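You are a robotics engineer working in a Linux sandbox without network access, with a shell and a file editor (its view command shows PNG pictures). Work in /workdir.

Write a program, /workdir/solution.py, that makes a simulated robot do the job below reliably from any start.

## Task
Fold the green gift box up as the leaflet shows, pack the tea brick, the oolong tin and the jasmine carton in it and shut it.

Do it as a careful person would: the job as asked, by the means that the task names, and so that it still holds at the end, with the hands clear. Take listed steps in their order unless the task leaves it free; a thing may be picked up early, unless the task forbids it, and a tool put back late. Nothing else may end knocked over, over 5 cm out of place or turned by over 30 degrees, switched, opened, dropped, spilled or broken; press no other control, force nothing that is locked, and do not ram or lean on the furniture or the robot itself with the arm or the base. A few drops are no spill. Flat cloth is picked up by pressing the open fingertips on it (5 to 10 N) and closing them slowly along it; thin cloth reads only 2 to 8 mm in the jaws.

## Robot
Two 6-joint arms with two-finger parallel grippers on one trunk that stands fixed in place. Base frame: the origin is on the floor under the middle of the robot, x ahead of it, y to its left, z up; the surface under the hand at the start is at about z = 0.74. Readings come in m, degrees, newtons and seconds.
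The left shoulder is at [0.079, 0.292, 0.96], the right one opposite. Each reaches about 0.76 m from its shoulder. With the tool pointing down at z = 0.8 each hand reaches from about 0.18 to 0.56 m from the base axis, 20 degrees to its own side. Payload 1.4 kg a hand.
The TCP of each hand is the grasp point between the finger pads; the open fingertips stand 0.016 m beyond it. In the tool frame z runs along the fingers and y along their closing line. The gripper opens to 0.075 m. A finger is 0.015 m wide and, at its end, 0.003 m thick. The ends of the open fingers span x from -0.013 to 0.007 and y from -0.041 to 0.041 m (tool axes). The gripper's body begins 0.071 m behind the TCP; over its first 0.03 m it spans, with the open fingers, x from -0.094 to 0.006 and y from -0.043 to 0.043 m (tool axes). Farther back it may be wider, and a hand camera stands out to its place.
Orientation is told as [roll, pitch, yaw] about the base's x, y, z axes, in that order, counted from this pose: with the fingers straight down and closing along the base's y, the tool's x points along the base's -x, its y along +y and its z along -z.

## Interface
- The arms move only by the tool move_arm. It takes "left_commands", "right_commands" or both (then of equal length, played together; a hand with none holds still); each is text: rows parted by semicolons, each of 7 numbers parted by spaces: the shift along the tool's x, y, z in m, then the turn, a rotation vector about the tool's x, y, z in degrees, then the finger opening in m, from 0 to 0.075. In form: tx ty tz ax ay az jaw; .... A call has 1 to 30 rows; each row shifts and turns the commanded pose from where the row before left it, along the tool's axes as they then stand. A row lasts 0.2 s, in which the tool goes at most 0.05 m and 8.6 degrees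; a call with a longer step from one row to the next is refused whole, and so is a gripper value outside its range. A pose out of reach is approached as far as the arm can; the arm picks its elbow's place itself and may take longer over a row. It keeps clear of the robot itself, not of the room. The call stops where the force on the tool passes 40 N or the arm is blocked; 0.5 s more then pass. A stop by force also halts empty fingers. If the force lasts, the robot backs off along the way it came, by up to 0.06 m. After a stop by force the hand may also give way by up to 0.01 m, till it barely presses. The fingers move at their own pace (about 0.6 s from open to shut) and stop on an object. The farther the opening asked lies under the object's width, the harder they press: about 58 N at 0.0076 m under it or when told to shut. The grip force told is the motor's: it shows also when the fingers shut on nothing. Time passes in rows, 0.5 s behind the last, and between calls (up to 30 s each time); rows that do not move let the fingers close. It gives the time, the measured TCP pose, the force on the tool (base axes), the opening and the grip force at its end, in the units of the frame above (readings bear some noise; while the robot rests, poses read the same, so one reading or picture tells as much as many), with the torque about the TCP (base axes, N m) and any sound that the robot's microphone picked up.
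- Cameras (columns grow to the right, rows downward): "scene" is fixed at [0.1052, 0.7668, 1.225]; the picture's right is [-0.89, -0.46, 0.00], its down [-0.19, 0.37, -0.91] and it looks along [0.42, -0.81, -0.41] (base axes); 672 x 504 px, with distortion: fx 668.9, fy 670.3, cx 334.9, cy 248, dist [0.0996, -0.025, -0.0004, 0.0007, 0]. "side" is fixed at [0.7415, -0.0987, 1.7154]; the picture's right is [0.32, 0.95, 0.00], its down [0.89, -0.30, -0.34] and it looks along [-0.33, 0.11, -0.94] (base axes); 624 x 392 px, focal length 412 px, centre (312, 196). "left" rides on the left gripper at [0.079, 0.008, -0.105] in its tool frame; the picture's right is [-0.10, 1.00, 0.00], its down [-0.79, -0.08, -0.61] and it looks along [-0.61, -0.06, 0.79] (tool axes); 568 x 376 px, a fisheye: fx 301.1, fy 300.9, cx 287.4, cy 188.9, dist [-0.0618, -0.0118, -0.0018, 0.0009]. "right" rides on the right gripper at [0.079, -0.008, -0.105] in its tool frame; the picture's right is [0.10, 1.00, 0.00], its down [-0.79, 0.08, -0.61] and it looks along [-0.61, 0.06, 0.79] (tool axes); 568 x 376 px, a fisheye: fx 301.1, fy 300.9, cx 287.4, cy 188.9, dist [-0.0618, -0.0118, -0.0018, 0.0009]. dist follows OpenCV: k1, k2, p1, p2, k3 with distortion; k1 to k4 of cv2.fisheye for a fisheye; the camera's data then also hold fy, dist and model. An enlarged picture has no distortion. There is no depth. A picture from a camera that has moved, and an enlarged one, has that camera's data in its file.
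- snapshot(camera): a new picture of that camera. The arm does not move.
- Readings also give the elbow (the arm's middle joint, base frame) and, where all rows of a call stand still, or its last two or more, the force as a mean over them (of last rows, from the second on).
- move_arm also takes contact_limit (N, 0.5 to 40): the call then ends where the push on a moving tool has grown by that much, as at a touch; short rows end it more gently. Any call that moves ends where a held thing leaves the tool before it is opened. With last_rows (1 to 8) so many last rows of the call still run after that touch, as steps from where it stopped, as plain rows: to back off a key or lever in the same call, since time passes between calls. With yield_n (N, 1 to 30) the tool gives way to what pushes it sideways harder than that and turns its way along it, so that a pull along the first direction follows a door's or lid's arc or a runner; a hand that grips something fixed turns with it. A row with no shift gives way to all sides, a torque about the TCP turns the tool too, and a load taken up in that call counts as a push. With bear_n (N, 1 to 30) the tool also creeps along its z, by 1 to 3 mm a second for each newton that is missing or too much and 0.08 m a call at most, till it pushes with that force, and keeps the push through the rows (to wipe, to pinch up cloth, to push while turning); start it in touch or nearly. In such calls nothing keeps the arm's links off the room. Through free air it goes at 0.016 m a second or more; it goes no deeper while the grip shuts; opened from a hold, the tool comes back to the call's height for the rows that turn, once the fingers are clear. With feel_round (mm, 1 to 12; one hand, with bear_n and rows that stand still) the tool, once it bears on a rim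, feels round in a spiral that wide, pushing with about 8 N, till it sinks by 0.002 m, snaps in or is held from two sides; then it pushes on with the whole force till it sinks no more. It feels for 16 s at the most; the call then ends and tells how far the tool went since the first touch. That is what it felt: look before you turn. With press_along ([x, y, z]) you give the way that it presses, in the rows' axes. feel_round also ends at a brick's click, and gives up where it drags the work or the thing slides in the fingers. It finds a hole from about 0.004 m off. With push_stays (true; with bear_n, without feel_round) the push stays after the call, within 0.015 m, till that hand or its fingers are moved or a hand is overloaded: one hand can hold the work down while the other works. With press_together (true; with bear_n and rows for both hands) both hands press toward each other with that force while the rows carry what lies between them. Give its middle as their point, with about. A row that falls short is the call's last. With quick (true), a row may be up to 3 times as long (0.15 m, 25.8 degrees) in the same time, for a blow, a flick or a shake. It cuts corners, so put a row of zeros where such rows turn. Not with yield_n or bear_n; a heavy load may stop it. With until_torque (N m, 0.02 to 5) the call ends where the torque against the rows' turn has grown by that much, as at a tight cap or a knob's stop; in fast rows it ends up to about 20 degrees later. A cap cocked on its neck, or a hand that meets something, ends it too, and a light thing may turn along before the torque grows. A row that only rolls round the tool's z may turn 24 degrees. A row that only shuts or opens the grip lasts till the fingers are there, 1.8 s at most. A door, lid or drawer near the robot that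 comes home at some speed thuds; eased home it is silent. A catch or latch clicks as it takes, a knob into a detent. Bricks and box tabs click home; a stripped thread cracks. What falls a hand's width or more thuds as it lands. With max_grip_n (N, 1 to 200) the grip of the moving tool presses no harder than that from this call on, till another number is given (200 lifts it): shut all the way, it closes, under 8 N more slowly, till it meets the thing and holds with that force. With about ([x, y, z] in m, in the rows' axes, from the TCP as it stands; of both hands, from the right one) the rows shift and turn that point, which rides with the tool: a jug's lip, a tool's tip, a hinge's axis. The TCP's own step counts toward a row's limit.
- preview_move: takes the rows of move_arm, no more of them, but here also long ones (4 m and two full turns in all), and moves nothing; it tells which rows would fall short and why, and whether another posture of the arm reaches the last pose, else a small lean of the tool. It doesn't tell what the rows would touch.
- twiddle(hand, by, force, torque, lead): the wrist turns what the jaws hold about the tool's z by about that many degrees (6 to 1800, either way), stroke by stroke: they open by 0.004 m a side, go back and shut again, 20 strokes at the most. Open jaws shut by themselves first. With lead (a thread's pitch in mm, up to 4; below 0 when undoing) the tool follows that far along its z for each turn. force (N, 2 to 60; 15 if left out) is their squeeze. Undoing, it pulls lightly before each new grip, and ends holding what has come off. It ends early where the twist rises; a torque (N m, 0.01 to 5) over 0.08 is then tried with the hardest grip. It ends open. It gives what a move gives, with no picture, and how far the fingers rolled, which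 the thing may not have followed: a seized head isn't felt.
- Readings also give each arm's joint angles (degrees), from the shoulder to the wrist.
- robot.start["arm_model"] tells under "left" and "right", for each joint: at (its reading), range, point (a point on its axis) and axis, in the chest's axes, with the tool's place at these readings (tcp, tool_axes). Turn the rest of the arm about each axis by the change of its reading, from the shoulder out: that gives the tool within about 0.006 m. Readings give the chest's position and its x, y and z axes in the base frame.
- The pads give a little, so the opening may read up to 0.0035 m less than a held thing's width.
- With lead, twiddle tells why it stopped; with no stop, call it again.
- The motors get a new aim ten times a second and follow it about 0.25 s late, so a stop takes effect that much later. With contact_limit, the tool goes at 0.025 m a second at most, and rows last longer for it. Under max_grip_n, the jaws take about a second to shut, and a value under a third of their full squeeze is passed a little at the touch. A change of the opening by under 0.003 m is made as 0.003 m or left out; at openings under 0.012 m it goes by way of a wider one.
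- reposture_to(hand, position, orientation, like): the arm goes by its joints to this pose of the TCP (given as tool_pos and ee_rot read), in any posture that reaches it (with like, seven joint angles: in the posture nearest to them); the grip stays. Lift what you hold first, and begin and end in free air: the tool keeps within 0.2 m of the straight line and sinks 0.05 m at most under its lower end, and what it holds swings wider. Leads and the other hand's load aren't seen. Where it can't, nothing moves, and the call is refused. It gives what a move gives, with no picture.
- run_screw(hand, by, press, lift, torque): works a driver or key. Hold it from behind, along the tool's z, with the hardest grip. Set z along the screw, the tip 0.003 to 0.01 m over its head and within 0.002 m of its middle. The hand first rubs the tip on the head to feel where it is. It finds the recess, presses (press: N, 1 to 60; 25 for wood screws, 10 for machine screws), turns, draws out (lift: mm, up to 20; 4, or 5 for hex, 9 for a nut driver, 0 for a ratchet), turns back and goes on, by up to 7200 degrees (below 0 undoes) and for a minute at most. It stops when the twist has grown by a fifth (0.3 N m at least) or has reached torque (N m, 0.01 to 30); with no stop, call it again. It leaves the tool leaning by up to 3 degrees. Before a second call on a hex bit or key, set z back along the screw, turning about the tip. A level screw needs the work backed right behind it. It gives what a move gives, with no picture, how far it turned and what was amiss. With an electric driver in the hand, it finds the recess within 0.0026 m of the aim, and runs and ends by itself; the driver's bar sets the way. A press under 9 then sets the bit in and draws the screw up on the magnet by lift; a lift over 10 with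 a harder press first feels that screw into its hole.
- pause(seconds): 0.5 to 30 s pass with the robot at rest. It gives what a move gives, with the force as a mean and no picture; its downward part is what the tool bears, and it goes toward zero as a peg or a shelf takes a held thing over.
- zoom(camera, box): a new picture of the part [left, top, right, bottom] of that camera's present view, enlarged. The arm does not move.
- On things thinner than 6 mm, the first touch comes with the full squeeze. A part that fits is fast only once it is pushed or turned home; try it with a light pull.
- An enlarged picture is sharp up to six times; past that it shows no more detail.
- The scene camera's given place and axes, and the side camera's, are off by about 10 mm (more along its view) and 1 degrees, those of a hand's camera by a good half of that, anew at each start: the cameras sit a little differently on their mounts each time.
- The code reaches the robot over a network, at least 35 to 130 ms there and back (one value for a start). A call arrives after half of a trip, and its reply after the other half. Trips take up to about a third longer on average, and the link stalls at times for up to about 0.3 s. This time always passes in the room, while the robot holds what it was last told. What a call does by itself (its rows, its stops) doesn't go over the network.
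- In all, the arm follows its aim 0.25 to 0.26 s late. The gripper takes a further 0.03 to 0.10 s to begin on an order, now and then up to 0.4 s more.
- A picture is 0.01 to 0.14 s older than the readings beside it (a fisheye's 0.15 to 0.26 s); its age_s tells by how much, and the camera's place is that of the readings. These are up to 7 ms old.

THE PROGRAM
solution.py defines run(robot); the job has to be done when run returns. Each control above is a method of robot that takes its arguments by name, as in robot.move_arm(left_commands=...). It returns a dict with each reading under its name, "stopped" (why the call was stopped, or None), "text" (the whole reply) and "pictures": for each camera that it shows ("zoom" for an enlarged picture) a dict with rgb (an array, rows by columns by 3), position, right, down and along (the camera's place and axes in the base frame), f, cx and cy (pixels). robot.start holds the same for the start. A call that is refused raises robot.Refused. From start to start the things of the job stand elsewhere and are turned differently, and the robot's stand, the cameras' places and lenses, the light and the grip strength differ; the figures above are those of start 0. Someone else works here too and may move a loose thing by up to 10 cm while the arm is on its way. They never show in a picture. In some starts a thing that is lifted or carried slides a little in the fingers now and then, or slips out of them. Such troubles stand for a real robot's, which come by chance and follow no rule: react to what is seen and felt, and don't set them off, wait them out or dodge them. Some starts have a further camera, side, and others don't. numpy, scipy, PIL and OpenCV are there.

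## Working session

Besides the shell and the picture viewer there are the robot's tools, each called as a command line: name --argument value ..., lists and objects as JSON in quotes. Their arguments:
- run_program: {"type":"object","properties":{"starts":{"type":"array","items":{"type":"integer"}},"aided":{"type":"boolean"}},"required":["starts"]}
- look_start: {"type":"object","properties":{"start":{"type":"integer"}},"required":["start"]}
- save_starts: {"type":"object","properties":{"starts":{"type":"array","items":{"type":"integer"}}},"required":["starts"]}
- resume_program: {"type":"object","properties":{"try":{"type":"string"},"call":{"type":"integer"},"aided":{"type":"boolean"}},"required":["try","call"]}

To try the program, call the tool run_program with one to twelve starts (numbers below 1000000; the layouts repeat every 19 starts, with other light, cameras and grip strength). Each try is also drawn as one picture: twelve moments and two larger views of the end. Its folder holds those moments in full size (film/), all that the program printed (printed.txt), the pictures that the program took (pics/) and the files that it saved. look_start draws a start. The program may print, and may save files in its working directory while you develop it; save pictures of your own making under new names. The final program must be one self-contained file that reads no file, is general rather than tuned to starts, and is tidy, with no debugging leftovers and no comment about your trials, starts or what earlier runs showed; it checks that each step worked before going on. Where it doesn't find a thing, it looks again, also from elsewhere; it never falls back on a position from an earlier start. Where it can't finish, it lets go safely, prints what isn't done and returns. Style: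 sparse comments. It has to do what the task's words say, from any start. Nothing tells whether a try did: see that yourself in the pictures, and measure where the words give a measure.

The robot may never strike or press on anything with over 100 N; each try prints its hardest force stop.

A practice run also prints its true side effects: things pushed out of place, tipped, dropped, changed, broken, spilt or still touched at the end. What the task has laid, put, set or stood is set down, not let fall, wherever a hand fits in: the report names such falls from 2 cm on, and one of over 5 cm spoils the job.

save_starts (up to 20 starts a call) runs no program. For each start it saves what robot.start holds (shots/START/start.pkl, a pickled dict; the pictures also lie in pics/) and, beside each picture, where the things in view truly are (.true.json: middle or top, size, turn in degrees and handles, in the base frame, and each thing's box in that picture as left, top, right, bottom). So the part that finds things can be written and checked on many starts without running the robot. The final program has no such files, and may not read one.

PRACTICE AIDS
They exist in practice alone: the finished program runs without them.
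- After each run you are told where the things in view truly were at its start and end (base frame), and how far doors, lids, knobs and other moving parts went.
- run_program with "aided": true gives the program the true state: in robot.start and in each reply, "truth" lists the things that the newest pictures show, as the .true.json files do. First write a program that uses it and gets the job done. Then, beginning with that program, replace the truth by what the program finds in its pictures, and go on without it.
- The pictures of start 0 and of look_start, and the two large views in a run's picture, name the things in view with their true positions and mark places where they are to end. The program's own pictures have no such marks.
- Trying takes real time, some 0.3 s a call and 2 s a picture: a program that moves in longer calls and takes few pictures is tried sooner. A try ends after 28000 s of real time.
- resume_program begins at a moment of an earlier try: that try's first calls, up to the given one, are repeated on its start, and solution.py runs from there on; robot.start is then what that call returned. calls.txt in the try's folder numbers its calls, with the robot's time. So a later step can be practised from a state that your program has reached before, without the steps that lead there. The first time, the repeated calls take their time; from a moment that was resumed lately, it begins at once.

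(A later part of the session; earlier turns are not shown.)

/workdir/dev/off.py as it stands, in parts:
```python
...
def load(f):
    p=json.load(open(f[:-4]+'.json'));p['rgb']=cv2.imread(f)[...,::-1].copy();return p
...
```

run_program --starts '[16,18,2]' --aided true

```text
start 16: the program ran to its end; ended at 518 s after 329 calls; force stops 1, the hardest at 40 N; side effects: none; picture: runs/073_start16/film.png
truly, at the start (base frame, m): green gift box middle [0.438, 0.034, 0.741], turned -65.0 degrees; tea brick middle [0.368, 0.323, 0.75], turned -80.0 degrees; green gift box inside top [0.441, 0.036, 0.743], turned -65.0 degrees; oolong tin middle [0.623, 0.285, 0.751], turned -4.0 degrees; jasmine carton middle [0.481, -0.369, 0.751], turned 85.0 degrees; green gift box right front ear middle [0.411, -0.103, 0.741], turned to -0.0 degrees (shut 90.0, open 0.0); green gift box left inner wall middle [0.36, 0.204, 0.741], turned to 0.0 degrees (shut 90.0, open 0.0); green gift box left wall top middle [0.373, 0.175, 0.741], turned to 0.0 degrees (shut 90.0, open 0.0); green gift box front wall middle [0.363, 0.0, 0.741], turned to 0.0 degrees (shut 90.0, open 0.0); green gift box left outer wall middle [0.386, 0.146, 0.741], turned to -0.0 degrees (shut 90.0, open 0.0); green gift box left front ear middle [0.316, 0.103, 0.741], turned to -0.0 degrees (shut 90.0, open 0.0); green gift box left back ear middle [0.464, 0.172, 0.741], turned to 0.0 degrees (shut 90.0, open 0.0); green gift box right outer wall middle [0.489, -0.077, 0.741], turned to -0.0 degrees (shut 90.0, open 0.0); green gift box right wall top middle [0.503, -0.106, 0.741], turned to 0.0 degrees (shut 90.0, open 0.0); green gift box right inner wall middle [0.516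, -0.135, 0.741], turned to 0.0 degrees (shut 90.0, open 0.0); green gift box left lid wing middle [0.544, 0.197, 0.741], turned to 0.0 degrees (shut 90.0, open 0.0)
truly, at the end (base frame, m): green gift box middle [0.371, 0.228, 0.741], turned -173.0 degrees; tea brick middle [0.364, 0.411, 0.75], turned -90.0 degrees; green gift box inside top [0.371, 0.224, 0.743], turned -173.0 degrees; oolong tin middle [0.483, 0.413, 0.751], turned -90.0 degrees; jasmine carton middle [0.49, -0.437, 0.751], turned 91.0 degrees; green gift box tuck flap middle [0.384, 0.117, 0.878], turned to -2.6 degrees (shut 90.0, open 0.0); green gift box lid middle [0.384, 0.118, 0.8], turned to 83.9 degrees (shut 90.0, open 0.0); green gift box right lid wing middle [0.282, 0.105, 0.801], turned to -1.3 degrees (shut 90.0, open 0.0); green gift box left lid wing middle [0.487, 0.13, 0.801], turned to -1.3 degrees (shut 90.0, open 0.0); green gift box back wall middle [0.381, 0.146, 0.745], turned to 6.3 degrees (shut 90.0, open 0.0); green gift box right outer wall middle [0.249, 0.214, 0.742], turned to 0.6 degrees (shut 90.0, open 0.0); green gift box right back ear middle [0.268, 0.134, 0.745], turned to 0.3 degrees (shut 90.0, open 0.0); green gift box front wall middle [0.361, 0.311, 0.742], turned to 0.4 degrees (shut 90.0, open 0.0); green gift box right wall top middle [0.217, 0.21, 0.742], turned to 0.1 degrees (shut 90.0, open 0.0); green gift box right front ear middle [0.248, 0.296, 0.742], turned to 0.4 degrees (shut 90.0, open 0.0); green gift box right inner wall middle [0.186, 0.206, 0.743], turned to -0.0 degrees (shut 90.0, open 0.0)
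truly, parts that move: green gift box right front ear turns from 90 (shut) to 0 (open) degrees: -0 at the start, -0 to 0.5 on the way, 0.4 at the end; green gift box left inner wall turns from 90 (shut) to 0 (open) degrees: 0 at the start, 0 to 0.1 on the way, 0.1 at the end; green gift box left wall top turns from 90 (shut) to 0 (open) degrees: 0 at the start, -0.1 to 0 on the way, -0.1 at the end; green gift box front wall turns from 90 (shut) to 0 (open) degrees: 0 at the start, 0 to 0.4 on the way, 0.4 at the end; green gift box left outer wall turns from 90 (shut) to 0 (open) degrees: -0 at the start, -0 to 0.4 on the way, 0.2 at the end; green gift box left front ear turns from 90 (shut) to 0 (open) degrees: -0 at the start, -0 to 0.2 on the way, 0.1 at the end; green gift box left back ear turns from 90 (shut) to 0 (open) degrees: 0 at the start, 0 to 0.4 on the way, 0.3 at the end; green gift box right outer wall turns from 90 (shut) to 0 (open) degrees: -0 at the start, -0 to 0.9 on the way, 0.6 at the end
#23 items 0.368 0.323 -80 | 0.623 0.285 -4 | 0.481 -0.369 85
#35 items 0.368 0.323 -80 | 0.623 0.285 -4 | 0.490 -0.437 91
#47 items 0.364 0.411 -90 | 0.623 0.285 -4 | 0.490 -0.437 91
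#59 items 0.364 0.411 -90 | 0.483 0.413 -90 | 0.490 -0.437 91
fix 1.1 -9.9 -1.1
#151 place_blank 405 7 -174 
#151 placed 406 -3 739 -174.0 fix 1.1 -9.9 -1.1 misfit 1 2 2 1 2 2 3 2 2 2 2 1 2 1 1 2 1 1 2 1 2 4 5 2 4 3 8 4 1 0 2 0 2 2 2 1 1 7 2 0
#166 back 405 5 -174 tuck=4
#181 back 405 7 -174 
#196 back 404 11 -174 tuck=13
TEXT #201 ['stopped in row 3 (right hand): the force on the tool passed its limit at 40 N (the readings are from after the stop); the commanded pose is now the measured one']
#221 back 370 224 -175 tuck=22
#244 back 370 227 -174 back=4 lid=83 tuck=6
#265 back 370 227 -174 
#287 back 371 229 -173 tuck=-2
#308 back 371 229 -173 
#329 back 371 228 -173 
GIVEUP the back wall is not up [('main', 1411), ('raise_long_walls', 1229), ('repeat', 1157)]

start 18: the program ran to its end; ended at 469 s after 308 calls; force stops 6, the hardest at 40 N; side effects: gift box on the floor; picture: runs/073_start18/film.png
truly, at the start (base frame, m): green gift box middle [0.481, -0.115, 0.741], turned -92.0 degrees; tea brick middle [0.684, 0.079, 0.75], turned -168.0 degrees; green gift box inside top [0.485, -0.115, 0.743], turned -92.0 degrees; oolong tin middle [0.497, 0.244, 0.751], turned 143.0 degrees; jasmine carton middle [0.418, -0.413, 0.751], turned -86.0 degrees; green gift box right front ear middle [0.394, -0.225, 0.741], turned to -0.0 degrees (shut 90.0, open 0.0); green gift box front wall middle [0.398, -0.111, 0.741], turned to 0.0 degrees (shut 90.0, open 0.0); green gift box right outer wall middle [0.476, -0.237, 0.741], turned to -0.0 degrees (shut 90.0, open 0.0); green gift box right wall top middle [0.474, -0.269, 0.741], turned to 0.0 degrees (shut 90.0, open 0.0); green gift box right inner wall middle [0.473, -0.301, 0.741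], turned to 0.0 degrees (shut 90.0, open 0.0); green gift box left front ear middle [0.404, 0.002, 0.741], turned to -0.0 degrees (shut 90.0, open 0.0); green gift box left inner wall middle [0.489, 0.072, 0.741], turned to 0.0 degrees (shut 90.0, open 0.0); green gift box right back ear middle [0.558, -0.232, 0.741], turned to 0.0 degrees (shut 90.0, open 0.0); green gift box left wall top middle [0.487, 0.04, 0.741], turned to 0.0 degrees (shut 90.0, open 0.0); green gift box left outer wall middle [0.486, 0.008, 0.741], turned to -0.0 degrees (shut 90.0, open 0.0); green gift box back wall middle [0.564, -0.118, 0.741], turned to -0.0 degrees (shut 90.0, open 0.0)
truly, at the end (base frame, m): green gift box middle [0.411, -0.025, 0.015], turned 134.0 degrees; tea brick middle [0.375, 0.411, 0.75], turned -94.0 degrees; green gift box inside top [0.408, -0.028, 0.017], turned 134.0 degrees; oolong tin middle [0.467, 0.42, 0.751], turned 92.0 degrees; jasmine carton middle [0.407, -0.44, 0.751], turned -88.0 degrees
truly, parts that move: green gift box right front ear turns from 90 (shut) to 0 (open) degrees: -0 at the start, -0 to -0 on the way, 0 at the end; green gift box front wall turns from 90 (shut) to 0 (open) degrees: 0 at the start, 0 to 1 on the way, 0.9 at the end; green gift box right outer wall turns from 90 (shut) to 0 (open) degrees: -0 at the start, -0.8 to 0.1 on the way, -0.8 at the end; green gift box right wall top turns from 90 (shut) to 0 (open) degrees: 0 at the start, -0.1 to 0 on the way, -0.1 at the end; green gift box right inner wall turns from 90 (shut) to 0 (open) degrees: 0 at the start, 0 to 0.1 on the way, 0.1 at the end; green gift box left front ear turns from 90 (shut) to 0 (open) degrees: -0 at the start, -0 to 0.1 on the way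, 0.1 at the end; green gift box left inner wall turns from 90 (shut) to 0 (open) degrees: 0 at the start, 0 to 0 on the way, -0 at the end; green gift box right back ear turns from 90 (shut) to 0 (open) degrees: 0 at the start, 0 to 0.1 on the way, 0 at the end
#23 items 0.684 0.079 -168 | 0.497 0.244 143 | 0.418 -0.413 -86
#35 items 0.684 0.079 -168 | 0.497 0.244 143 | 0.407 -0.440 -88
#47 items 0.684 0.079 -168 | 0.467 0.420 92 | 0.407 -0.440 -88
#59 items 0.375 0.411 -94 | 0.467 0.420 92 | 0.407 -0.440 -88
fix 0.2 -8.8 -0.5
#129 place_blank 411 -2 -159 
#129 placed 411 -11 739 -159.0 fix 0.2 -8.8 -0.5 misfit 1 2 362 2 2 1 1 1 1 1 1 2 2 0 1 1 2 2 1 1 2 1 0 0 1 1
#144 back 412 -4 -159 tuck=4
#159 back 411 -3 -159 tuck=11
TEXT #163 ['stopped in row 1 (right hand): the force on the tool passed its limit at 40 N (the readings are from after the stop); the commanded pose is now the measured one']
#180 back 401 19 -157 
TEXT #184 ['stopped in row 1 (right hand): the force on the tool passed its limit at 40 N (the readings are from after the stop); the commanded pose is now the measured one']
#201 back 402 18 -157 
TEXT #204 ['stopped in row 14 (right hand): the force on the tool passed its limit at 40 N (the readings are from after the stop); the commanded pose is now the measured one']
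#221 back 392 36 -157 
#236 back 392 37 -157 tuck=16
TEXT #239 ['stopped in row 13 (right hand): the force on the tool passed its limit at 40 N (the readings are from after the stop); the commanded pose is now the measured one']
#259 back 357 116 -152 back=6 lid=20
TEXT #263 ['stopped in row 1 (right hand): the force on the tool passed its limit at 40 N (the readings are from after the stop); the commanded pose is now the measured one']
#287 back 281 229 -154 
TEXT #288 ["left hand out of reach, approached as far as the arm can: row 10 (row 10: the arm would meet the robot's body; short by 0.023 m and 0.0 degrees)"]
TEXT #289 ["left hand out of reach, approached as far as the arm can: row 1 (row 1: the arm would meet the robot's body; short by 0.008 m and 1.0 degrees)"]
TEXT #292 ['stopped in row 3 (right hand): the force on the tool passed its limit at 40 N (the readings are from after the stop); the commanded pose is now the measured one']
TEXT #293 ['thud, thud']
TEXT #300 ["left hand out of reach, approached as far as the arm can: row 1 (row 1: the arm would meet the robot's body; short by 0.01 m and 0.0 degrees)"]
#308 back 411 -25 134 
GIVEUP the back wall is not up [('main', 1411), ('raise_long_walls', 1229), ('repeat', 1157)]

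start 2: the program ran to its end; ended at 1010 s after 642 calls; force stops 3, the hardest at 40 N; side effects: none; picture: runs/073_start2/film.png
truly, at the start (base frame, m): green gift box middle [0.314, 0.013, 0.741], turned -115.0 degrees; tea brick middle [0.266, 0.402, 0.75], turned 121.0 degrees; green gift box inside top [0.318, 0.011, 0.743], turned -115.0 degrees; oolong tin middle [0.302, 0.262, 0.751], turned 94.0 degrees; jasmine carton middle [0.434, -0.25, 0.751], turned -177.0 degrees; green gift box right outer wall middle [0.262, -0.098, 0.741], turned to -0.0 degrees (shut 90.0, open 0.0); green gift box right front ear middle [0.192, -0.055, 0.741], turned to -0.0 degrees (shut 90.0, open 0.0); green gift box right wall top middle [0.248, -0.127, 0.741], turned to 0.0 degrees (shut 90.0, open 0.0); green gift box left front ear middle [0.289, 0.15, 0.741], turned to -0.0 degrees (shut 90.0, open 0.0); green gift box front wall middle [0.239, 0.048, 0.741], turned to 0.0 degrees (shut 90.0, open 0.0); green gift box left inner wall middle [0.394, 0.182, 0.741], turned to 0.0 degrees (shut 90.0, open 0.0); green gift box right back ear middle [0.339, -0.125, 0.741], turned to 0.0 degrees (shut 90.0, open 0.0); green gift box left wall top middle [0.38, 0.153, 0.741], turned to 0.0 degrees (shut 90.0, open 0.0); green gift box right inner wall middle [0.234, -0.156, 0.741], turned to 0.0 degrees (shut 90.0, open 0.0); green gift box back wall middle [0.389, -0.023, 0.741], turned to -0.0 degrees (shut 90.0, open 0.0); green gift box left outer wall middle [0.367, 0.124, 0.741], turned to -0.0 degrees (shut 90.0, open 0.0)
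truly, at the end (base frame, m): green gift box middle [0.361, 0.005, 0.741], turned -93.0 degrees; tea brick middle [0.379, 0.406, 0.75], turned 90.0 degrees; green gift box inside top [0.365, 0.005, 0.743], turned -93.0 degrees; oolong tin middle [0.491, 0.401, 0.751], turned 89.0 degrees; jasmine carton middle [0.418, -0.453, 0.751], turned -90.0 degrees; green gift box left lid wing middle [0.419, 0.106, 0.853], turned to 2.2 degrees (shut 90.0, open 0.0); green gift box right lid wing middle [0.41, -0.101, 0.853], turned to 0.9 degrees (shut 90.0, open 0.0); green gift box tuck flap middle [0.411, 0.003, 0.929], turned to 10.8 degrees (shut 90.0, open 0.0); green gift box left inner wall middle [0.367, 0.149, 0.791], turned to 44.9 degrees (shut 90.0, open 0.0); green gift box right wall top middle [0.356, -0.085, 0.8], turned to 86.9 degrees (shut 90.0, open 0.0); green gift box left wall top middle [0.368, 0.156, 0.761], turned to 44.6 degrees (shut 90.0, open 0.0); green gift box left front ear middle [0.334, 0.096, 0.769], turned to 90.8 degrees (shut 90.0, open 0.0); green gift box lid middle [0.416, 0.002, 0.852], turned to 0.1 degrees (shut 90.0, open 0.0); green gift box left back ear middle [0.395, 0.095, 0.769], turned to 87.2 degrees (shut 90.0, open 0.0); green gift box right outer wall middle [0.356, -0.088, 0.771], turned to 89.5 degrees (shut 90.0, open 0.0); green gift box left outer wall middle [0.366, 0.126, 0.75], turned to 16.1 degrees (shut 90.0, open 0.0)
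truly, parts that move: green gift box right outer wall turns from 90 (shut) to 0 (open) degrees: -0 at the start, -0 to 90.5 on the way, 89.5 at the end; green gift box right front ear turns from 90 (shut) to 0 (open) degrees: -0 at the start, -24.5 to 146.2 on the way, 89.5 at the end; green gift box right wall top turns from 90 (shut) to 0 (open) degrees: 0 at the start, -0.1 to 91.2 on the way, 86.9 at the end; green gift box left front ear turns from 90 (shut) to 0 (open) degrees: -0 at the start, -24.5 to 153.6 on the way, 90.8 at the end; green gift box front wall turns from 90 (shut) to 0 (open) degrees: 0 at the start, 0 to 147 on the way, 89.8 at the end; green gift box left inner wall turns from 90 (shut) to 0 (open) degrees: 0 at the start, -0.1 to 99 on the way, 44.9 at the end; green gift box right back ear turns from 90 (shut) to 0 (open) degrees: 0 at the start, -27.9 to 146.7 on the way, 89.5 at the end; green gift box left wall top turns from 90 (shut) to 0 (open) degrees: 0 at the start, 0 to 99.7 on the way, 44.6 at the end
#23 items 0.266 0.402 121 | 0.302 0.262 94 | 0.434 -0.250 -177
#35 items 0.379 0.406 90 | 0.302 0.262 94 | 0.434 -0.250 -177
#47 items 0.379 0.406 90 | 0.491 0.401 89 | 0.434 -0.250 -177
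#59 items 0.379 0.406 90 | 0.491 0.401 89 | 0.418 -0.453 -90
fix 1.5 3.5 -0.5
#127 place_blank 346 -6 -177 
#127 placed 348 -2 740 -177.0 fix 1.5 3.5 -0.5 misfit 2 1 1 0 2 1 1 1 2 2 1 2 2 1 2 2 1 1 1 1 2 1 1 1 1 1 1 1 0 1 1 2 1 0
#142 back 346 -9 -177 tuck=5
TEXT #149 ['stopped in row 5 (right hand): the force on the tool passed its limit at 40 N (the readings are from after the stop); the commanded pose is now the measured one']
#157 back 346 -6 -176 
TEXT #164 ['stopped in row 3 (right hand): the force on the tool passed its limit at 40 N (the readings are from after the stop); the commanded pose is now the measured one']
#172 back 346 -6 -176 
TEXT #179 ['stopped in row 4 (right hand): the force on the tool passed its limit at 40 N (the readings are from after the stop); the commanded pose is now the measured one']
#187 back 345 -5 -176 
#202 back 345 4 -176 tuck=9
#223 back 346 3 -176 back=63 tuck=12
#248 back 346 3 -176 back=87 Lbe=-13 Rbe=-13
#263 front 346 4 -176 front=3
#278 front 346 -2 -178 back=70
#293 front 346 -5 -178 front=14
#308 front 347 -8 -179 front=22
#332 front 344 -10 -179 front=87 Lfe=-11 Rfe=-11
#344 turn 362 -2 -90 
#368 fold 362 -2 -90 front=76 Rfe=86 Rbe=87
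#392 fold 362 -2 -90 Lfe=91 Lbe=88
#436 roll 363 2 -91 front=89 back=84 Rfe=90 Rbe=90 Rout=90 Rtop=75 Rinn=104
TEXT #440 ['click, click']
#446 roll 363 2 -91 back=88 Rtop=87 Rinn=92
#509 roll 363 0 -91 Lout=51 Ltop=57 Linn=57
#553 roll 362 -2 -91 Lout=45 Ltop=52 Linn=54
TEXT #578 ['stopped in row 4 (left hand): the held thing left the tool; the commanded pose is now the measured one']
#598 roll 361 3 -92 Lout=12 Ltop=45 Linn=45
TEXT #618 ['the left forearm leant on something, up to 4 N']
TEXT #619 ['the left forearm leant on something, up to 5 N']
TEXT #620 ['the left forearm leant on something, up to 5 N']
TEXT #621 ['the left forearm leant on something, up to 5 N']
TEXT #624 ['the left forearm leant on something, up to 5 N']
#642 roll 361 5 -93 Lout=16
GIVEUP a side wall is not locked [('main', 1411), ('<lambda>', 1305), ('roll_wall', 1265), ('repeat', 1157)]
```

```bash
cd /workdir/dev; cat tr.sh; ./tr.sh 073_start16 152 225
```

```text
#!/bin/bash
# tr.sh RUNNAME [from to]; angles are shown only when they change
d=$(ls -d /workdir/runs/$1* | sort | tail -1); python3 - $d/trace.txt ${2:-0} ${3:-99999} <<'Q'
import sys,re
last={};box=''
for l in open(sys.argv[1]):
    if '|' not in l: continue
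    a,b=l.rstrip().split('|');n=int(a.split()[0][1:]);ch=[]
    for k,v in re.findall(r'(\w+)=(-?\d+)',b):
        if abs(last.get(k,0)-int(v))>1: ch.append(k+'='+v);last[k]=int(v)
    m=re.search(r'BOX.*? t\d+',b);bx=m.group(0) if m and m.group(0)!=box else '';box=m.group(0) if m else box
    if int(sys.argv[2])<=n<=int(sys.argv[3]) and (' park' not in a or ch or bx): print(re.sub(r'fold_|_wall','',a).replace('-0 ','0 ')+'|',bx,*ch)
Q
#152 pinch:742 r 0 241 69 f 0 0 -2 g75 | 
#153 pinch:743 r -2 239 7 f 0 0 -1 g75 | 
#154 pinch:744 r 1 241 4 f 0 0 0 g75 | 
#155 pinch:745 r 3 244 -3 f 0 3 -20 g74 | 
#156 pinch:746 r 3 241 -3 f 0 2 -21 g63 | BOX -1 4 1 y0 t0
#157 pinch:749 r 3 240 4 f 0 4 -19 g61 | BOX -1 4 -0 y0 t0 tuck=14
#158 pinch:749 r 2 243 6 f 0 3 -18 g54 | BOX -1 4 1 y0 t0 tuck=18
#160 pinch:754 r 2 257 14 f 0 -2 -2 g75 | BOX -1 4 -0 y0 t0 tuck=4
#161 pinch:755 r 1 241 78 f 0 0 2 g75 | BOX 0 2 1 y0 t0
#167 pinch:742 r 2 240 69 f 0 0 -1 g75 | 
#168 pinch:743 r -1 240 8 f 0 0 -1 g75 | 
#169 pinch:744 r 0 241 6 f 0 0 -2 g75 | 
#170 pinch:745 r 2 244 -3 f 0 2 -20 g75 | 
#171 pinch:746 r 3 239 -3 f 0 2 -20 g62 | BOX -1 2 1 y0 t0
#172 pinch:749 r 2 238 4 f 0 4 -19 g62 |  tuck=16
#173 pinch:749 r 2 237 9 f 0 3 -18 g43 |  tuck=6
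#175 pinch:754 r 0 251 20 f 0 -2 -2 g75 | BOX -1 3 1 y0 t0
#176 pinch:755 r 2 242 79 f 0 0 2 g75 | BOX -0 -2 1 y0 t0
#182 pinch:742 r 4 238 68 f 0 0 0 g75 | 
#183 pinch:743 r 0 239 8 f 0 0 -1 g75 | 
#184 pinch:744 r 0 240 4 f 0 0 -1 g75 | 
#185 pinch:745 r 1 244 -3 f 0 2 -20 g75 | 
#186 pinch:746 r 1 240 -3 f 0 2 -20 g63 | BOX -1 3 1 y0 t0
#187 pinch:749 r 0 239 3 f 0 4 -19 g62 |  tuck=18
#188 pinch:749 r -1 240 10 f 0 2 -18 g48 | BOX 0 2 1 y0 t0 tuck=32
#190 pinch:754 r 0 251 20 f 0 -1 -2 g74 |  tuck=13
#191 pinch:755 r 1 241 77 f 0 0 2 g74 | BOX 1 -4 1 y0 t0
#197 back:789 l -14 -18 16 f 0 2 -2 g0 | 
#198 back:790 l -9 -25 3 f -1 4 -16 g0 | 
#199 back:792 r -10 290 6 f 0 0 0 g0 | 
#200 back:793 r -9 289 5 f 0 0 1 g0 | 
#201 back:794 r -8 277 4 f 0 0 0 g0 STOP | 
#202 back:799 r -15 82 30 f 1 -4 2 g0 | BOX 12 -168 1 y2 t0 lid=3 tuck=34
#203 back:799 r -15 79 37 f 2 -2 4 g0 |  lid=6 tuck=36
#204 back:799 r -15 78 37 f 1 -4 3 g0 | 
#205 back:799 r -14 74 39 f 1 -5 3 g0 |  tuck=39
#206 back:799 r -12 68 38 f 1 -5 3 g0 | BOX 12 -169 1 y1 t0 tuck=45
#207 back:799 r -10 63 35 f 1 -6 3 g0 | BOX 11 -169 1 y1 t0
#208 back:799 r -8 57 33 f 1 -5 3 g0 | BOX 9 -176 -0 y0 t0 tuck=48
#209 back:799 r -5 49 27 f 1 -4 4 g0 | BOX 8 -187 -0 y-1 t0 lid=4 tuck=42
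#210 back:799 r -1 36 19 f 1 0 4 g0 | BOX 9 -203 1 y-1 t0 lid=2
#212 back:801 r -8 227 90 f 1 2 3 g0 | BOX 11 -217 1 y-1 t0 tuck=22
#213 back:802 l -7 -22 53 f 0 0 2 g0 | BOX 12 -215 1 y-1 t0
#222 back:789 l -17 -16 18 f -1 2 -4 g0 | 
#223 back:790 l -10 -24 2 f -1 4 -14 g0 | 
#224 back:792 r -4 288 7 f 0 0 0 g0 | 
#225 back:793 r -8 289 4 f 0 1 1 g0 | 
```

```bash
cd /workdir/dev; ./tr.sh 073_start18 130 180; echo; ./tr.sh 073_start2 128 225
```

```text
#130 pinch:742 r 0 240 67 f 0 0 0 g75 | 
#131 pinch:743 r -3 241 8 f 0 0 -1 g75 | 
#132 pinch:744 r 1 240 3 f 0 0 -1 g75 | 
#133 pinch:745 r 2 243 -4 f 0 2 -20 g75 | 
#134 pinch:746 r 2 239 -4 f 0 2 -20 g65 | BOX -0 2 1 y0 t0
#135 pinch:749 r 2 238 2 f 0 4 -19 g64 |  tuck=12
#136 pinch:749 r 1 237 5 f 0 4 -19 g64 |  tuck=18
#138 pinch:754 r -1 244 13 f 0 1 -2 g75 |  tuck=4
#139 pinch:755 r -1 240 79 f 0 0 1 g75 | 
#145 pinch:742 r -1 240 68 f 0 0 -1 g75 | 
#146 pinch:743 r -3 240 9 f 0 0 -2 g75 | 
#147 pinch:744 r -1 241 5 f 0 0 -2 g75 | 
#148 pinch:745 r 2 243 -4 f 0 2 -20 g75 | 
#149 pinch:746 r 2 240 -4 f 0 2 -20 g65 | BOX 0 3 1 y0 t0
#150 pinch:749 r 2 241 3 f 0 3 -19 g58 |  tuck=14
#151 pinch:749 r 1 241 10 f 0 2 -18 g48 |  tuck=28
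#153 pinch:754 r 0 250 20 f 0 0 -2 g75 | BOX -0 2 1 y0 t0 tuck=11
#154 pinch:755 r 1 241 80 f 0 0 1 g75 | 
#160 back:789 l -11 -14 16 f 0 0 -1 g0 | 
#161 back:790 l -7 -25 0 f 0 3 -15 g0 | 
#162 back:792 r -38 309 24 f 6 -4 -3 g0 | 
#163 back:793 r -33 303 10 f 0 0 0 g0 STOP | 
#164 back:794 r -5 66 37 f -1 0 1 g0 | BOX 1 -24 1 y2 t0
#165 back:799 r -8 67 44 f -1 -1 0 g0 | 
#166 back:799 r -6 59 45 f -1 -1 1 g0 | 
#167 back:799 r -7 51 45 f -1 -1 1 g0 | 
#168 back:799 r -5 43 43 f -1 -1 1 g0 | 
#169 back:799 r -6 36 40 f 0 0 1 g0 | 
#171 back:801 r -14 230 101 f 2 -1 0 g0 | 
#172 back:802 l -6 -22 53 f 0 0 3 g0 | 

#128 pinch:742 r -2 239 67 f 0 0 -1 g75 | 
#129 pinch:743 r -2 238 6 f 0 0 -1 g75 | 
#130 pinch:744 r 0 241 5 f 0 1 -1 g75 | 
#131 pinch:745 r 0 245 -1 f 0 2 -21 g75 | 
#132 pinch:746 r 0 241 -1 f 0 2 -21 g63 | BOX 0 4 1 y0 t0
#133 pinch:749 r 0 240 5 f 0 4 -19 g62 |  tuck=13
#134 pinch:749 r 0 239 8 f 0 3 -19 g61 |  tuck=19
#136 pinch:754 r -1 246 12 f 0 0 -2 g75 |  tuck=5
#137 pinch:755 r 0 239 80 f 0 0 2 g75 | BOX 0 3 1 y0 t0
#143 pinch:742 r -3 240 67 f 0 0 -1 g75 | 
#144 pinch:743 r -2 240 6 f 0 0 -1 g75 | 
#145 pinch:744 r 0 240 5 f 0 0 -1 g75 | 
#146 pinch:745 r 0 245 -1 f 0 2 -21 g75 | 
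#147 pinch:746 r 0 241 -1 f 0 2 -21 g61 | BOX 0 4 1 y0 t0
#148 pinch:749 r 0 240 5 f 0 3 -19 g61 |  tuck=18
#149 pinch:749 r 2 244 12 f 0 0 0 g48 STOP |  tuck=6
#150 pinch:754 r -1 248 1 f 0 0 -1 g75 | BOX -0 -2 1 y1 t0
#151 pinch:755 r -1 241 76 f 1 0 5 g75 | BOX -0 -3 1 y1 t0
#158 pinch:742 r -3 240 71 f 0 0 -3 g75 | 
#159 pinch:743 r -4 240 10 f 0 0 -3 g75 | 
#160 pinch:744 r 2 240 4 f 0 0 -3 g75 | 
#161 pinch:745 r 1 244 -1 f 0 3 -21 g75 | 
#162 pinch:746 r 1 241 -1 f 0 2 -21 g63 | BOX 0 5 1 y0 t0
#163 pinch:749 r 0 240 5 f 0 4 -19 g62 |  tuck=18
#164 pinch:749 r 3 242 9 f 0 0 0 g55 STOP | BOX 0 2 1 y0 t0 tuck=6
#165 pinch:754 r -1 247 1 f 0 0 -1 g75 | 
#166 pinch:755 r -1 241 76 f 1 0 5 g75 | 
#173 pinch:742 r -2 240 70 f 0 0 -2 g75 | 
#174 pinch:743 r -3 239 10 f 0 0 -3 g75 | 
#175 pinch:744 r 1 240 4 f 0 0 -2 g75 | 
#176 pinch:745 r 0 244 -1 f 0 3 -21 g75 | 
#177 pinch:746 r 0 241 -1 f 0 2 -21 g63 | BOX 0 4 1 y0 t0
#178 pinch:749 r 0 240 5 f 0 4 -19 g62 |  tuck=18
#179 pinch:749 r 2 243 11 f 0 0 0 g52 STOP |  tuck=7
#180 pinch:754 r -1 246 1 f 0 1 -1 g75 | 
#181 pinch:755 r 0 240 76 f 0 0 5 g75 | 
#188 pinch:742 r -3 241 71 f 0 0 -3 g75 | 
#189 pinch:743 r -3 240 9 f 0 0 -3 g75 | 
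#190 pinch:744 r 0 241 5 f 0 0 -2 g75 | 
#191 pinch:745 r 0 246 -1 f 0 2 -21 g75 | 
#192 pinch:746 r 0 242 -1 f 0 2 -21 g61 | BOX -1 4 1 y0 t0
#193 pinch:749 r -1 241 5 f 0 3 -18 g60 |  tuck=19
#194 pinch:749 r -2 239 11 f 0 2 -18 g48 |  tuck=27
#196 pinch:754 r 0 251 20 f 0 -2 -1 g75 |  tuck=9
#197 pinch:755 r -1 241 82 f 0 0 1 g75 | BOX -1 -9 1 y0 t0
#203 back:789 l -12 -16 15 f 0 1 -2 g0 | 
#204 back:790 l -6 -25 2 f 0 4 -15 g0 | 
#205 back:792 r -13 291 11 f 0 -2 -2 g0 | 
#206 back:793 r -8 288 6 f 0 -1 -2 g0 | 
#207 back:794 r -16 76 52 f -2 -10 -6 g0 |  back=66 lid=2 tuck=12
#208 back:799 r -16 70 55 f 0 -6 -4 g0 |  back=73
#209 back:799 r -16 63 57 f 0 -6 -4 g0 |  back=80
#210 back:799 r -16 54 59 f 0 -5 -3 g0 |  back=90
#211 back:799 r -16 46 59 f 0 -5 -4 g0 |  back=98
#212 back:799 r -16 36 57 f 0 -4 -4 g0 |  back=108
#213 back:799 r -16 27 53 f 0 -3 -4 g0 |  back=117
#215 back:801 r -10 227 99 f 0 1 0 g0 |  back=63
#216 back:802 l -8 -18 59 f 0 -1 1 g0 | 
#224 back:789 l -14 -42 19 f 0 2 -2 g0 | 
#225 back:790 l -12 -49 2 f 0 5 -11 g0 | 
```

```bash
cd /workdir/dev; cat > fr.py <<'E'
import sys,pickle,glob,numpy as np
np.set_printoptions(suppress=True,precision=1,linewidth=200)
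L=pickle.load(open(sorted(glob.glob('/workdir/runs/'+sys.argv[1]+'*'))[-1]+'/log.pkl','rb'))['log'];h=sys.argv[2]
for e in L:
    if int(sys.argv[3])<=e['n']<=int(sys.argv[4]) and h+'_contact_force' in e['reply']:
        r=e['reply'];print(e['n'],e['control'][:4],'F',np.array(r[h+'_contact_force']),'T',np.array(r[h+'_wrist_torque'])*10,'q',np.array(r[h+'_joint angles'])[[0,1,3,4,5,6]],'p',np.array(r[h+'_tool_pos'])*1e3,'STOP' if r.get('stopped') else '')
E
python3 fr.py 073_start2 right 143 150; python3 fr.py 073_start2 right 205 207; echo; python3 fr.py 073_start16 right 184 202; echo; python3 fr.py 073_start18 right 160 164; python3 - <<'E'
import pickle,numpy as np
m=pickle.load(open('/workdir/runs/073_start2/log.pkl','rb'))['model'];print(m['right']['range'])
E
```

```text
143 move F [-1.3 -2.1  1.2] T [0.8 0.4 0.5] q [  7.1  25.9 109.8  45.3  86.4   3.6] p [ 357.4 -249.7  824.7] 
144 move F [-0.3 -0.4  2.3] T [ 0.1  0.9 -0.8] q [  7.   34.2 113.8  33.   86.3   3.6] p [ 357.2 -249.6  763.5] 
145 move F [ 4.5  1.  -0.7] T [0.5 1.  0.2] q [  7.2  34.1 114.3  32.7  86.7   3.7] p [ 355.4 -250.2  762.6] 
146 move F [-4.1 -0.4 22.1] T [ 2.  -0.2  0.1] q [  7.2  35.1 114.4  31.8  88.4   4.2] p [ 355.1 -254.7  756.1] 
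147 move F [-2.3  0.3 20.3] T [ 5.   0.4 -1. ] q [  7.7  35.3 114.1  32.1  88.    4.4] p [ 355.  -250.6  756.4] 
148 move F [-4.4 -3.6 20.6] T [ 9.3 -0.3 -0.1] q [ 13.1  35.8 111.9  35.6  98.   10. ] p [ 354.9 -247.4  762.3] 
149 move F [ 0.8  0.5 -0.2] T [-0.2  1.   0.2] q [ 16.5  37.6 108.4  41.2 105.6  13.8] p [ 353.2 -249.1  769.7] STOP
150 move F [0.7 0.1 3.7] T [1.2 0.6 0.1] q [  7.8  34.5 114.5  32.1  90.3   4.4] p [ 355.8 -256.9  758.9] 
205 move F [ 2.6 -2.9  1.7] T [-0.1  0.5  0.7] q [-20.6  47.8 105.7  40.5  40.4 -26.5] p [ 374.2 -296.2  763.3] 
206 move F [-2.9  1.2  2.7] T [-0.7 -0.5  0.8] q [-20.5  48.8 106.2  40.   39.9 -26.3] p [ 369.9 -293.3  758.5] 
207 move F [-1.8 -7.2  7.3] T [-0.4  0.6  0. ] q [ 10.4  40.1 129.  -22.3  29.9  32.2] p [365.  -85.8 797.8] 

184 move F [-2.1 -1.1  2.3] T [1.4 0.7 0.3] q [ 8.7 46.6 90.9 41.2 86.   0.8] p [ 436.4 -230.   760.8] 
185 move F [ 1.5  1.3 19.9] T [ 2.6  0.4 -0.5] q [ 8.8 47.4 91.1 40.3 87.6  0.8] p [ 436.5 -233.8  753.6] 
186 move F [ 0.9 -0.6 20.2] T [4.6 2.4 0.1] q [ 9.3 46.8 92.2 39.2 87.3  1.3] p [ 435.7 -229.6  753.6] 
187 move F [-1.8 -1.  19.1] T [7.6 2.1 0.2] q [13.6 47.4 89.9 42.3 96.9  5.7] p [ 435.3 -225.9  759.1] 
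188 move F [ 7.4  0.8 18.2] T [4.7 4.5 0.5] q [ 19.9  51.   85.   48.2 112.3  13.8] p [ 434.9 -221.6  763.8] 
189 paus F [ 1.3 -0.7 19.2] T [ 5.2  1.9 -0.7] q [ 19.9  51.1  84.8  48.4 112.5  14. ] p [ 434.7 -221.7  763.6] 
190 move F [-0.1 -1.5  1.9] T [ 0.4 -1.2 -0.1] q [ 19.4  50.2  84.9  49.5 115.1  13. ] p [ 436.1 -232.6  773.2] 
191 move F [ 5.2  1.1 -3.4] T [-0.1 -1.2  0. ] q [ 9.9 39.  85.7 54.4 89.1  2.3] p [ 435.1 -230.   834. ] 
192 move F [ 8.6 -2.   0.6] T [-0.3 -1.1  0. ] q [-1.1  9.2 97.5 73.2 46.7 -3.1] p [ 332.4 -192.9 1010.8] 
197 move F [1.  0.5 0.5] T [ 0.1 -0.1 -0.4] q [-1.2  9.2 97.5 73.1 46.7 -3.1] p [ 333.2 -193.7 1010.6] 
198 move F [ 0.8 -0.3 -0.4] T [0.  0.1 0. ] q [-1.2  9.2 97.5 73.1 46.7 -3.1] p [ 333.2 -193.7 1010.6] 
199 move F [-7.2  2.8  4.5] T [-0.2  0.3 -0.1] q [-15.8  59.5  81.6  49.4  39.7 -24.6] p [ 450.8 -289.8  757.6] 
200 move F [-7.3  3.6  3.3] T [-0.7 -0.3 -0.2] q [-15.9  59.7  82.   49.2  39.1 -24.4] p [ 449.1 -288.6  756.4] 
201 move F [ 0.  -0.8  0.7] T [ 1.1  0.4 -0.6] q [-14.8  59.5  83.6  47.5  37.9 -22.2] p [ 446.5 -277.1  755.5] STOP
202 move F [ 6.7 -5.5 -4.3] T [0.1 0.3 0.7] q [ 10.8  46.9 109.7  -4.1  35.4  23.3] p [426.6 -81.7 781.8] 

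160 move F [2.7 0.4 0. ] T [-0.1  0.   0.1] q [ 0.   9.3 97.2 72.1 47.2 -4. ] p [ 335.2 -189.3 1009.2] 
161 move F [ 1.9 -0.4  0.9] T [-0.4  0.1 -0.4] q [ 0.   9.3 97.3 72.1 47.2 -4. ] p [ 335.2 -189.3 1009.2] 
162 move F [-4.9  5.3  2.2] T [ -7.9 -20.9  -1.4] q [-11.   86.2  18.6  77.3  40.2 -32.1] p [ 563.6 -284.2  775.5] 
163 move F [ 2.1 -0.3 -4.3] T [ 0.9  0.4 -0.2] q [-10.9  89.7  15.4  79.1  39.9 -31.2] p [ 556.8 -280.8  760.9] STOP
164 move F [ 6.3 -2.3 -1.9] T [0.4 0.5 0.7] q [11.6 62.9 74.8 42.  26.4 -9.1] p [443.1 -71.9 784.5] 
[[-148.0, 173.0], [-88.0, 118.0], [0.0, 0.0], [2.0, 175.0], [-88.0, 88.0], [2.0, 178.0], [-118.0, 118.0]]
```

```bash
cd /workdir/dev; ./tr.sh 073_start2 393 510 | grep -v "roll:9[0-9][0-9] l.*STOPX"
```

```text
#393 roll:918 l -46 -77 91 f 1 1 -3 g35 | 
#394 roll:918 r 163 113 102 f -2 0 -1 g0 | 
#395 roll:919 l -45 -60 36 f 3 2 -6 g35 r 113 114 100 f -1 0 -1 g0 | 
#396 roll:920 l -44 -61 32 f 2 1 -6 g35 | 
#397 roll:921 l -43 -61 32 f 2 1 -5 g2 | 
#398 roll:922 l -48 -54 32 f 1 0 -9 g2 | BOX -3 0 -0 y-1 t0 front=90
#399 roll:923 r 114 49 117 f -2 0 -1 g0 | BOX -3 0 1 y-1 t1 back=92 lid=3 Rwin=3
#400 roll:924 r 234 -17 10 f -3 1 -3 g0 | BOX -3 0 -0 y-1 t0 back=88
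#401 roll:925 r 233 -20 6 f -3 1 -3 g0 | 
#402 roll:926 l -46 -42 60 f 1 -1 -2 g2 | BOX -1 2 15 y-1 t15 back=83 front=86
#403 roll:927 r 204 -19 7 f -2 1 -2 g0 | 
#404 roll:928 l -50 -52 31 f 1 0 -15 g2 | BOX -5 2 1 y-1 t0 front=90 Rinn=2 Rout=5 Rtop=3
#405 roll:929 r 79 -19 85 f -4 1 -4 g0 |  Rbe=90 Rfe=90 Rinn=10 Rout=90 Rtop=14
#406 roll:931 r 92 -18 80 f -2 1 -4 g52 |  Rinn=12 Rtop=26
#407 roll:932 r 81 -18 69 f -2 1 -8 g52 | BOX -5 2 -0 y-1 t0 Rtop=50
#408 roll:936 r 76 -18 57 f 0 1 -6 g36 | BOX -5 2 1 y-1 t0 Rout=87 Rtop=85
#409 roll:936 r 76 -18 52 f -1 1 -8 g40 | BOX -5 2 -0 y-1 t0 Rinn=18 Rtop=87
#410 roll:936 r 78 -18 45 f -1 1 -9 g43 |  Rinn=33
#411 roll:936 r 78 -18 35 f 0 1 -7 g43 |  Rinn=47 Rout=89 Rtop=89
#412 roll:936 r 80 -19 29 f 1 1 -7 g40 |  Rinn=57 Rtop=91
#413 roll:936 r 82 -19 27 f 1 1 -6 g32 |  Rinn=67
#414 roll:936 r 83 -18 27 f 2 1 -5 g25 |  Rinn=72
#415 roll:936 r 82 -18 27 f 3 1 -5 g19 | BOX -4 2 1 y-1 t0
#416 roll:936 r 85 -18 28 f 4 1 -4 g13 |  Rinn=98 Rtop=74
#417 roll:938 r 84 -18 28 f 0 1 -4 g9 | BOX -5 2 1 y-1 t0 Rinn=111 Rtop=69
#418 roll:943 r 84 -19 28 f -1 4 -14 g9 | 
#419 roll:944 r 84 -18 29 f -1 4 -14 g9 | 
#420 roll:943 r 84 -18 29 f -1 4 -14 g9 | BOX -4 2 -0 y-1 t0 front=88 Rinn=106 Rtop=74
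#421 roll:944 r 84 -18 29 f -1 4 -14 g10 | 
#422 roll:943 r 84 -18 29 f -1 4 -14 g9 | 
#423 roll:944 r 84 -18 28 f -1 4 -14 g9 | BOX -4 2 1 y-1 t0 Rinn=104 Rtop=77
#424 roll:943 r 84 -18 29 f -1 4 -14 g9 | 
#425 roll:944 r 84 -18 28 f -1 4 -14 g10 |  Rinn=102
#426 roll:943 r 84 -18 28 f -1 4 -14 g9 | 
#427 roll:944 r 84 -18 28 f -1 4 -14 g11 | 
#428 roll:947 r 117 -19 12 f 0 0 -2 g75 | 
#429 roll:948 r 120 -21 81 f 0 1 -1 g75 l -47 -53 33 f 1 0 -2 g2 | BOX -4 1 1 y-1 t0 Rinn=104 Rtop=75
#430 roll:949 l -48 -52 113 f 1 0 -1 g36 | BOX -4 1 -0 y-1 t0
#437 press:957 r 86 -8 119 f 0 1 -3 g0 | 
#438 press:958 r 85 -9 75 f 1 2 -4 g0 | 
#439 press:959 r 88 -10 69 f 0 1 -3 g0 | 
#440 press:960 r 88 -15 60 f 0 0 -22 g0 |  back=88 Rinn=92 Rtop=89
#441 press:961 r 89 -10 114 f 0 0 -1 g0 |  Rtop=87
#447 roll:918 r 45 -54 98 f -1 1 -4 g35 | 
#448 roll:918 l -163 100 110 f 2 0 -2 g0 | 
#449 roll:919 r 45 -54 38 f -2 1 -5 g35 l -114 99 108 f 1 0 -1 g0 | 
#450 roll:920 r 44 -53 33 f -2 1 -5 g35 | 
#451 roll:921 r 45 -53 32 f -1 0 -4 g2 | 
#452 roll:922 r 48 -54 32 f -1 0 -9 g2 | BOX 2 -2 -0 y0 t0 front=90
#453 roll:923 l -114 50 117 f 1 -1 -1 g0 | BOX 2 -2 1 y0 t0 back=91 Lwin=5
#454 roll:924 l -235 -17 11 f 4 2 -3 g0 | BOX 2 -2 -0 y0 t0
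#455 roll:925 l -234 -20 6 f 4 2 -4 g0 | 
#456 roll:926 r 48 -44 59 f -1 0 -2 g2 | BOX 3 1 17 y0 t12
#457 roll:927 l -204 -19 8 f 3 1 -2 g0 | 
#458 roll:928 r 51 -53 31 f -1 0 -15 g2 | BOX 5 1 1 y0 t1 Linn=3 Lout=5 Ltop=3
#459 roll:929 l -119 -13 72 f 12 0 -6 g0 | BOX 16 3 1 y-2 t1 Linn=11 Lwin=11 Lout=60 Ltop=10
#460 roll:931 l -96 -19 77 f 3 1 -4 g52 | BOX 19 2 1 y-2 t0 Lbe=90 Linn=8 Lout=90
#461 roll:932 l -92 -17 68 f 5 2 -10 g52 | BOX 19 2 -0 y-2 t0 Linn=10 Ltop=26
#462 roll:936 l -82 -17 61 f 4 2 -11 g36 |  Linn=8 Ltop=65
#463 roll:936 l -82 -17 53 f 3 2 -11 g40 |  Ltop=99
#464 roll:936 l -78 -15 50 f 3 2 -13 g43 |  Linn=15
#465 roll:936 l -73 -15 39 f 0 1 -9 g43 |  Linn=35
#466 roll:936 l -75 -14 34 f -1 1 -8 g40 |  Linn=49
#467 roll:936 l -76 -14 31 f -2 1 -7 g32 | BOX 19 2 1 y-2 t0 Linn=59
#468 roll:936 l -74 -14 31 f -3 1 -7 g25 |  Lfe=89 Linn=61
#469 roll:936 l -73 -14 32 f -4 1 -6 g18 | BOX 18 2 1 y-1 t0 Linn=65 Ltop=96
#470 roll:936 l -73 -14 32 f -5 1 -5 g17 | 
#471 roll:938 l -71 -14 33 f -2 1 -5 g17 |  Linn=67 Ltop=94
#472 roll:938 l -71 -14 33 f -2 1 -5 g17 | 
#473 roll:938 l -71 -14 33 f -2 1 -5 g17 | BOX 18 2 1 y-2 t0 Linn=70
#474 roll:938 l -71 -14 33 f -2 1 -5 g17 |  Ltop=92
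#475 roll:938 l -71 -14 33 f -2 1 -5 g17 |  Linn=72
#476 roll:938 l -71 -14 33 f -2 1 -5 g16 | 
#477 roll:938 l -71 -14 33 f -2 1 -5 g16 |  Linn=74 Ltop=90
#478 roll:938 l -71 -14 33 f -2 1 -5 g16 | 
#479 roll:938 l -71 -14 33 f -2 1 -5 g16 | 
#480 roll:938 l -71 -14 33 f -2 1 -5 g16 |  Linn=76 Ltop=88
#481 roll:938 l -71 -14 33 f -2 1 -5 g16 | 
#482 roll:938 l -71 -14 33 f -2 1 -5 g16 |  Linn=78
#483 roll:938 l -72 -14 33 f -2 1 -5 g16 |  Ltop=86
#484 roll:938 l -72 -14 33 f -2 1 -5 g15 |  Linn=80
#485 roll:938 l -72 -14 33 f -2 1 -5 g15 | 
#486 roll:938 l -72 -14 33 f -2 1 -5 g15 |  Linn=82 Ltop=84
#487 roll:938 l -72 -14 33 f -2 1 -5 g15 | 
#488 roll:938 l -72 -14 33 f -2 1 -5 g15 | 
#489 roll:938 l -72 -14 33 f -2 1 -5 g15 |  Linn=84
#490 roll:938 l -72 -14 33 f -1 1 -5 g15 |  Ltop=82
#491 roll:943 l -73 -14 33 f 1 4 -15 g14 | BOX 18 2 -0 y-2 t0 Linn=86
#492 roll:944 l -73 -14 33 f 1 4 -15 g14 | 
#493 roll:943 l -73 -14 32 f 1 4 -15 g14 |  Linn=88 Ltop=80
#494 roll:944 l -73 -14 33 f 1 4 -15 g14 | 
#495 roll:943 l -73 -14 33 f 1 4 -15 g13 |  Linn=91 Ltop=78
#496 roll:944 l -73 -14 33 f 1 4 -15 g13 | 
#497 roll:943 l -73 -14 33 f 1 4 -15 g13 |  Linn=94 Ltop=76
#498 roll:944 l -73 -13 32 f 1 4 -15 g13 | 
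#499 roll:943 l -73 -14 32 f 1 4 -15 g12 |  Linn=99 Ltop=73
#500 roll:944 l -74 -13 32 f 1 4 -15 g12 | 
#501 roll:947 l -103 -16 18 f -2 1 -4 g75 | BOX 18 2 1 y-2 t0 Linn=95 Ltop=76
#502 roll:948 l -120 -23 81 f 0 1 -1 g75 r 47 -54 35 f -1 0 -3 g2 | BOX 1 0 5 y0 t3 Lbe=88 Linn=57 Lout=52 Ltop=57
#503 roll:949 r 47 -54 112 f 0 0 -1 g36 | BOX 2 0 -0 y0 t0
#504 park:648 r 197 -31 259 f -2 0 -2 g75 |  back=88
#510 roll:918 r 45 -53 97 f -1 0 -4 g35 | 
```

```bash
cd /workdir/dev; python3 - <<'E'
import pickle,numpy as np
for run in ('073_start18','073_start16'):
  L=pickle.load(open('/workdir/runs/%s/log.pkl'%run,'rb'))['log'];last=None
  for e in L[:152]:
    if e['control']=='snapshot':
        t=e['extra']['tr'].get('green gift box');B=e['box']
        s='bel %.0f %.0f %.0f | true %.0f %.0f %.0f'%(B[0,3]*1e3,B[1,3]*1e3,np.degrees(np.arctan2(B[1,0],B[0,0])),t['centre'][0]*1e3,t['centre'][1]*1e3,t['yaw'])
        if e['args']['camera']=='right' and e['n']>60: print(e['n'],s)
E
./tr.sh 073_start18 60 105 | cut -c1-150
```

```text
67 bel 436 -66 -126 | true 438 -57 -124
75 bel 423 -37 -143 | true 425 -29 -141
85 bel 403 -4 -180 | true 411 -2 -159
108 bel 412 -14 -162 | true 411 -2 -159
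110 bel 412 -13 -161 | true 411 -2 -159
112 bel 411 -13 -161 | true 411 -2 -159
114 bel 411 -13 -161 | true 411 -2 -159
116 bel 411 -13 -161 | true 411 -2 -159
118 bel 411 -13 -161 | true 411 -2 -159
120 bel 411 -12 -161 | true 411 -2 -159
122 bel 411 -11 -161 | true 411 -2 -159
127 bel 411 -11 -161 | true 411 -2 -159
128 bel 411 -11 -161 | true 411 -2 -159
143 bel 411 -11 -159 | true 412 -4 -159
67 bel 414 24 -95 | true 413 28 -93
75 bel 405 27 -119 | true 404 32 -118
83 bel 403 18 -135 | true 403 24 -134
93 bel 404 -3 -168 | true 405 4 -167
102 bel 403 -1 -171 | true 404 6 -170
113 bel 405 -1 -175 | true 405 7 -174
130 bel 406 -4 -175 | true 405 7 -174
132 bel 406 -3 -175 | true 405 7 -174
134 bel 406 -3 -175 | true 405 7 -174
136 bel 406 -3 -175 | true 405 7 -174
138 bel 406 -3 -175 | true 405 7 -174
140 bel 406 -4 -175 | true 405 7 -174
142 bel 406 -3 -175 | true 405 7 -174
144 bel 406 -3 -175 | true 405 7 -174
149 bel 406 -3 -175 | true 405 7 -174
150 bel 406 -3 -175 | true 405 7 -174
#60 slide_blank:699 l -58 -79 18 f 1 0 -1 g0 r 179 21 18 f 0 0 -1 g0 | 
#61 slide_blank:700 l -66 -84 2 f 2 0 -6 g0 r 182 16 1 f -1 0 -5 g0 | BOX -12 2 1 y2 t0
#62 slide_blank:705 l -177 -72 1 f -2 1 -5 g0 r 78 -160 3 f -3 -2 -7 g0 | BOX -66 -45 1 y-30 t0
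#63 slide_blank:713 l -176 -74 56 f -1 0 2 g0 r 77 -162 62 f 1 0 1 g0 | 
#64 park:648 r 168 27 255 f 0 0 1 g75 | BOX -1 9 1 y11 t0
#68 slide_blank:699 l -61 -79 20 f 1 1 -2 g0 r 59 81 19 f -1 0 -2 g0 | BOX -9 -5 1 y2 t0
#69 slide_blank:700 l -63 -87 2 f 1 2 -6 g0 r 67 78 3 f -1 0 -6 g0 | BOX -9 -5 -0 y2 t0
#70 slide_blank:705 l -118 -91 1 f -1 1 -5 g0 r 76 6 4 f 0 -3 -6 g0 | BOX -24 -32 1 y-15 t0
#71 slide_blank:713 l -117 -92 56 f -1 -1 2 g0 r 78 5 62 f 0 0 1 g0 | 
#72 park:648 r 155 100 256 f 0 0 0 g75 | BOX -6 4 1 y11 t0
#76 slide_blank:699 l 1 -80 17 f 0 1 -1 g0 r 62 141 19 f -1 -1 -2 g0 | BOX -7 -7 1 y2 t0
#77 slide_blank:700 l 0 -89 1 f 1 2 -6 g0 r 68 141 3 f -1 -1 -6 g0 | 
#78 slide_blank:705 l -62 -115 1 f -2 0 -5 g0 r 131 42 1 f 0 -4 -6 g0 | BOX -12 -36 1 y-16 t0
#79 slide_blank:711 l -62 -116 1 f -1 0 -5 g0 r 132 41 2 f 0 -5 -6 g0 | BOX -12 -37 1 y-16 t0
#80 slide_blank:711 l -61 -115 1 f 0 0 -5 g0 r 137 36 1 f 0 -5 -6 g0 | 
#81 slide_blank:713 l -61 -117 57 f 0 -1 2 g0 r 138 37 59 f 0 0 2 g0 | 
#82 park:648 r 72 185 253 f 0 1 1 g75 | BOX -8 -2 1 y21 t0
#87 calibrate:677 l 85 -20 56 f 0 2 -3 g75 | 
#89 calibrate:677 l 32 -18 53 f 0 0 -1 g75 | 
#91 calibrate:677 l -24 -15 99 f 0 0 1 g75 | 
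#93 calibrate:677 l 9 5 95 f 0 0 -1 g75 | 
#95 calibrate:677 l 25 -37 103 f 0 0 1 g75 | 
#97 calibrate:677 l 52 94 116 f 0 0 0 g75 | 
#99 calibrate:677 l 48 40 82 f 0 0 0 g75 | 
#101 calibrate:677 l 32 -93 106 f 1 0 2 g75 | 
#103 calibrate:677 l 87 -69 35 f 0 1 -2 g75 | 
#105 calibrate:677 l 91 -118 62 f 0 0 1 g75 | BOX -1 -13 1 y3 t0
```

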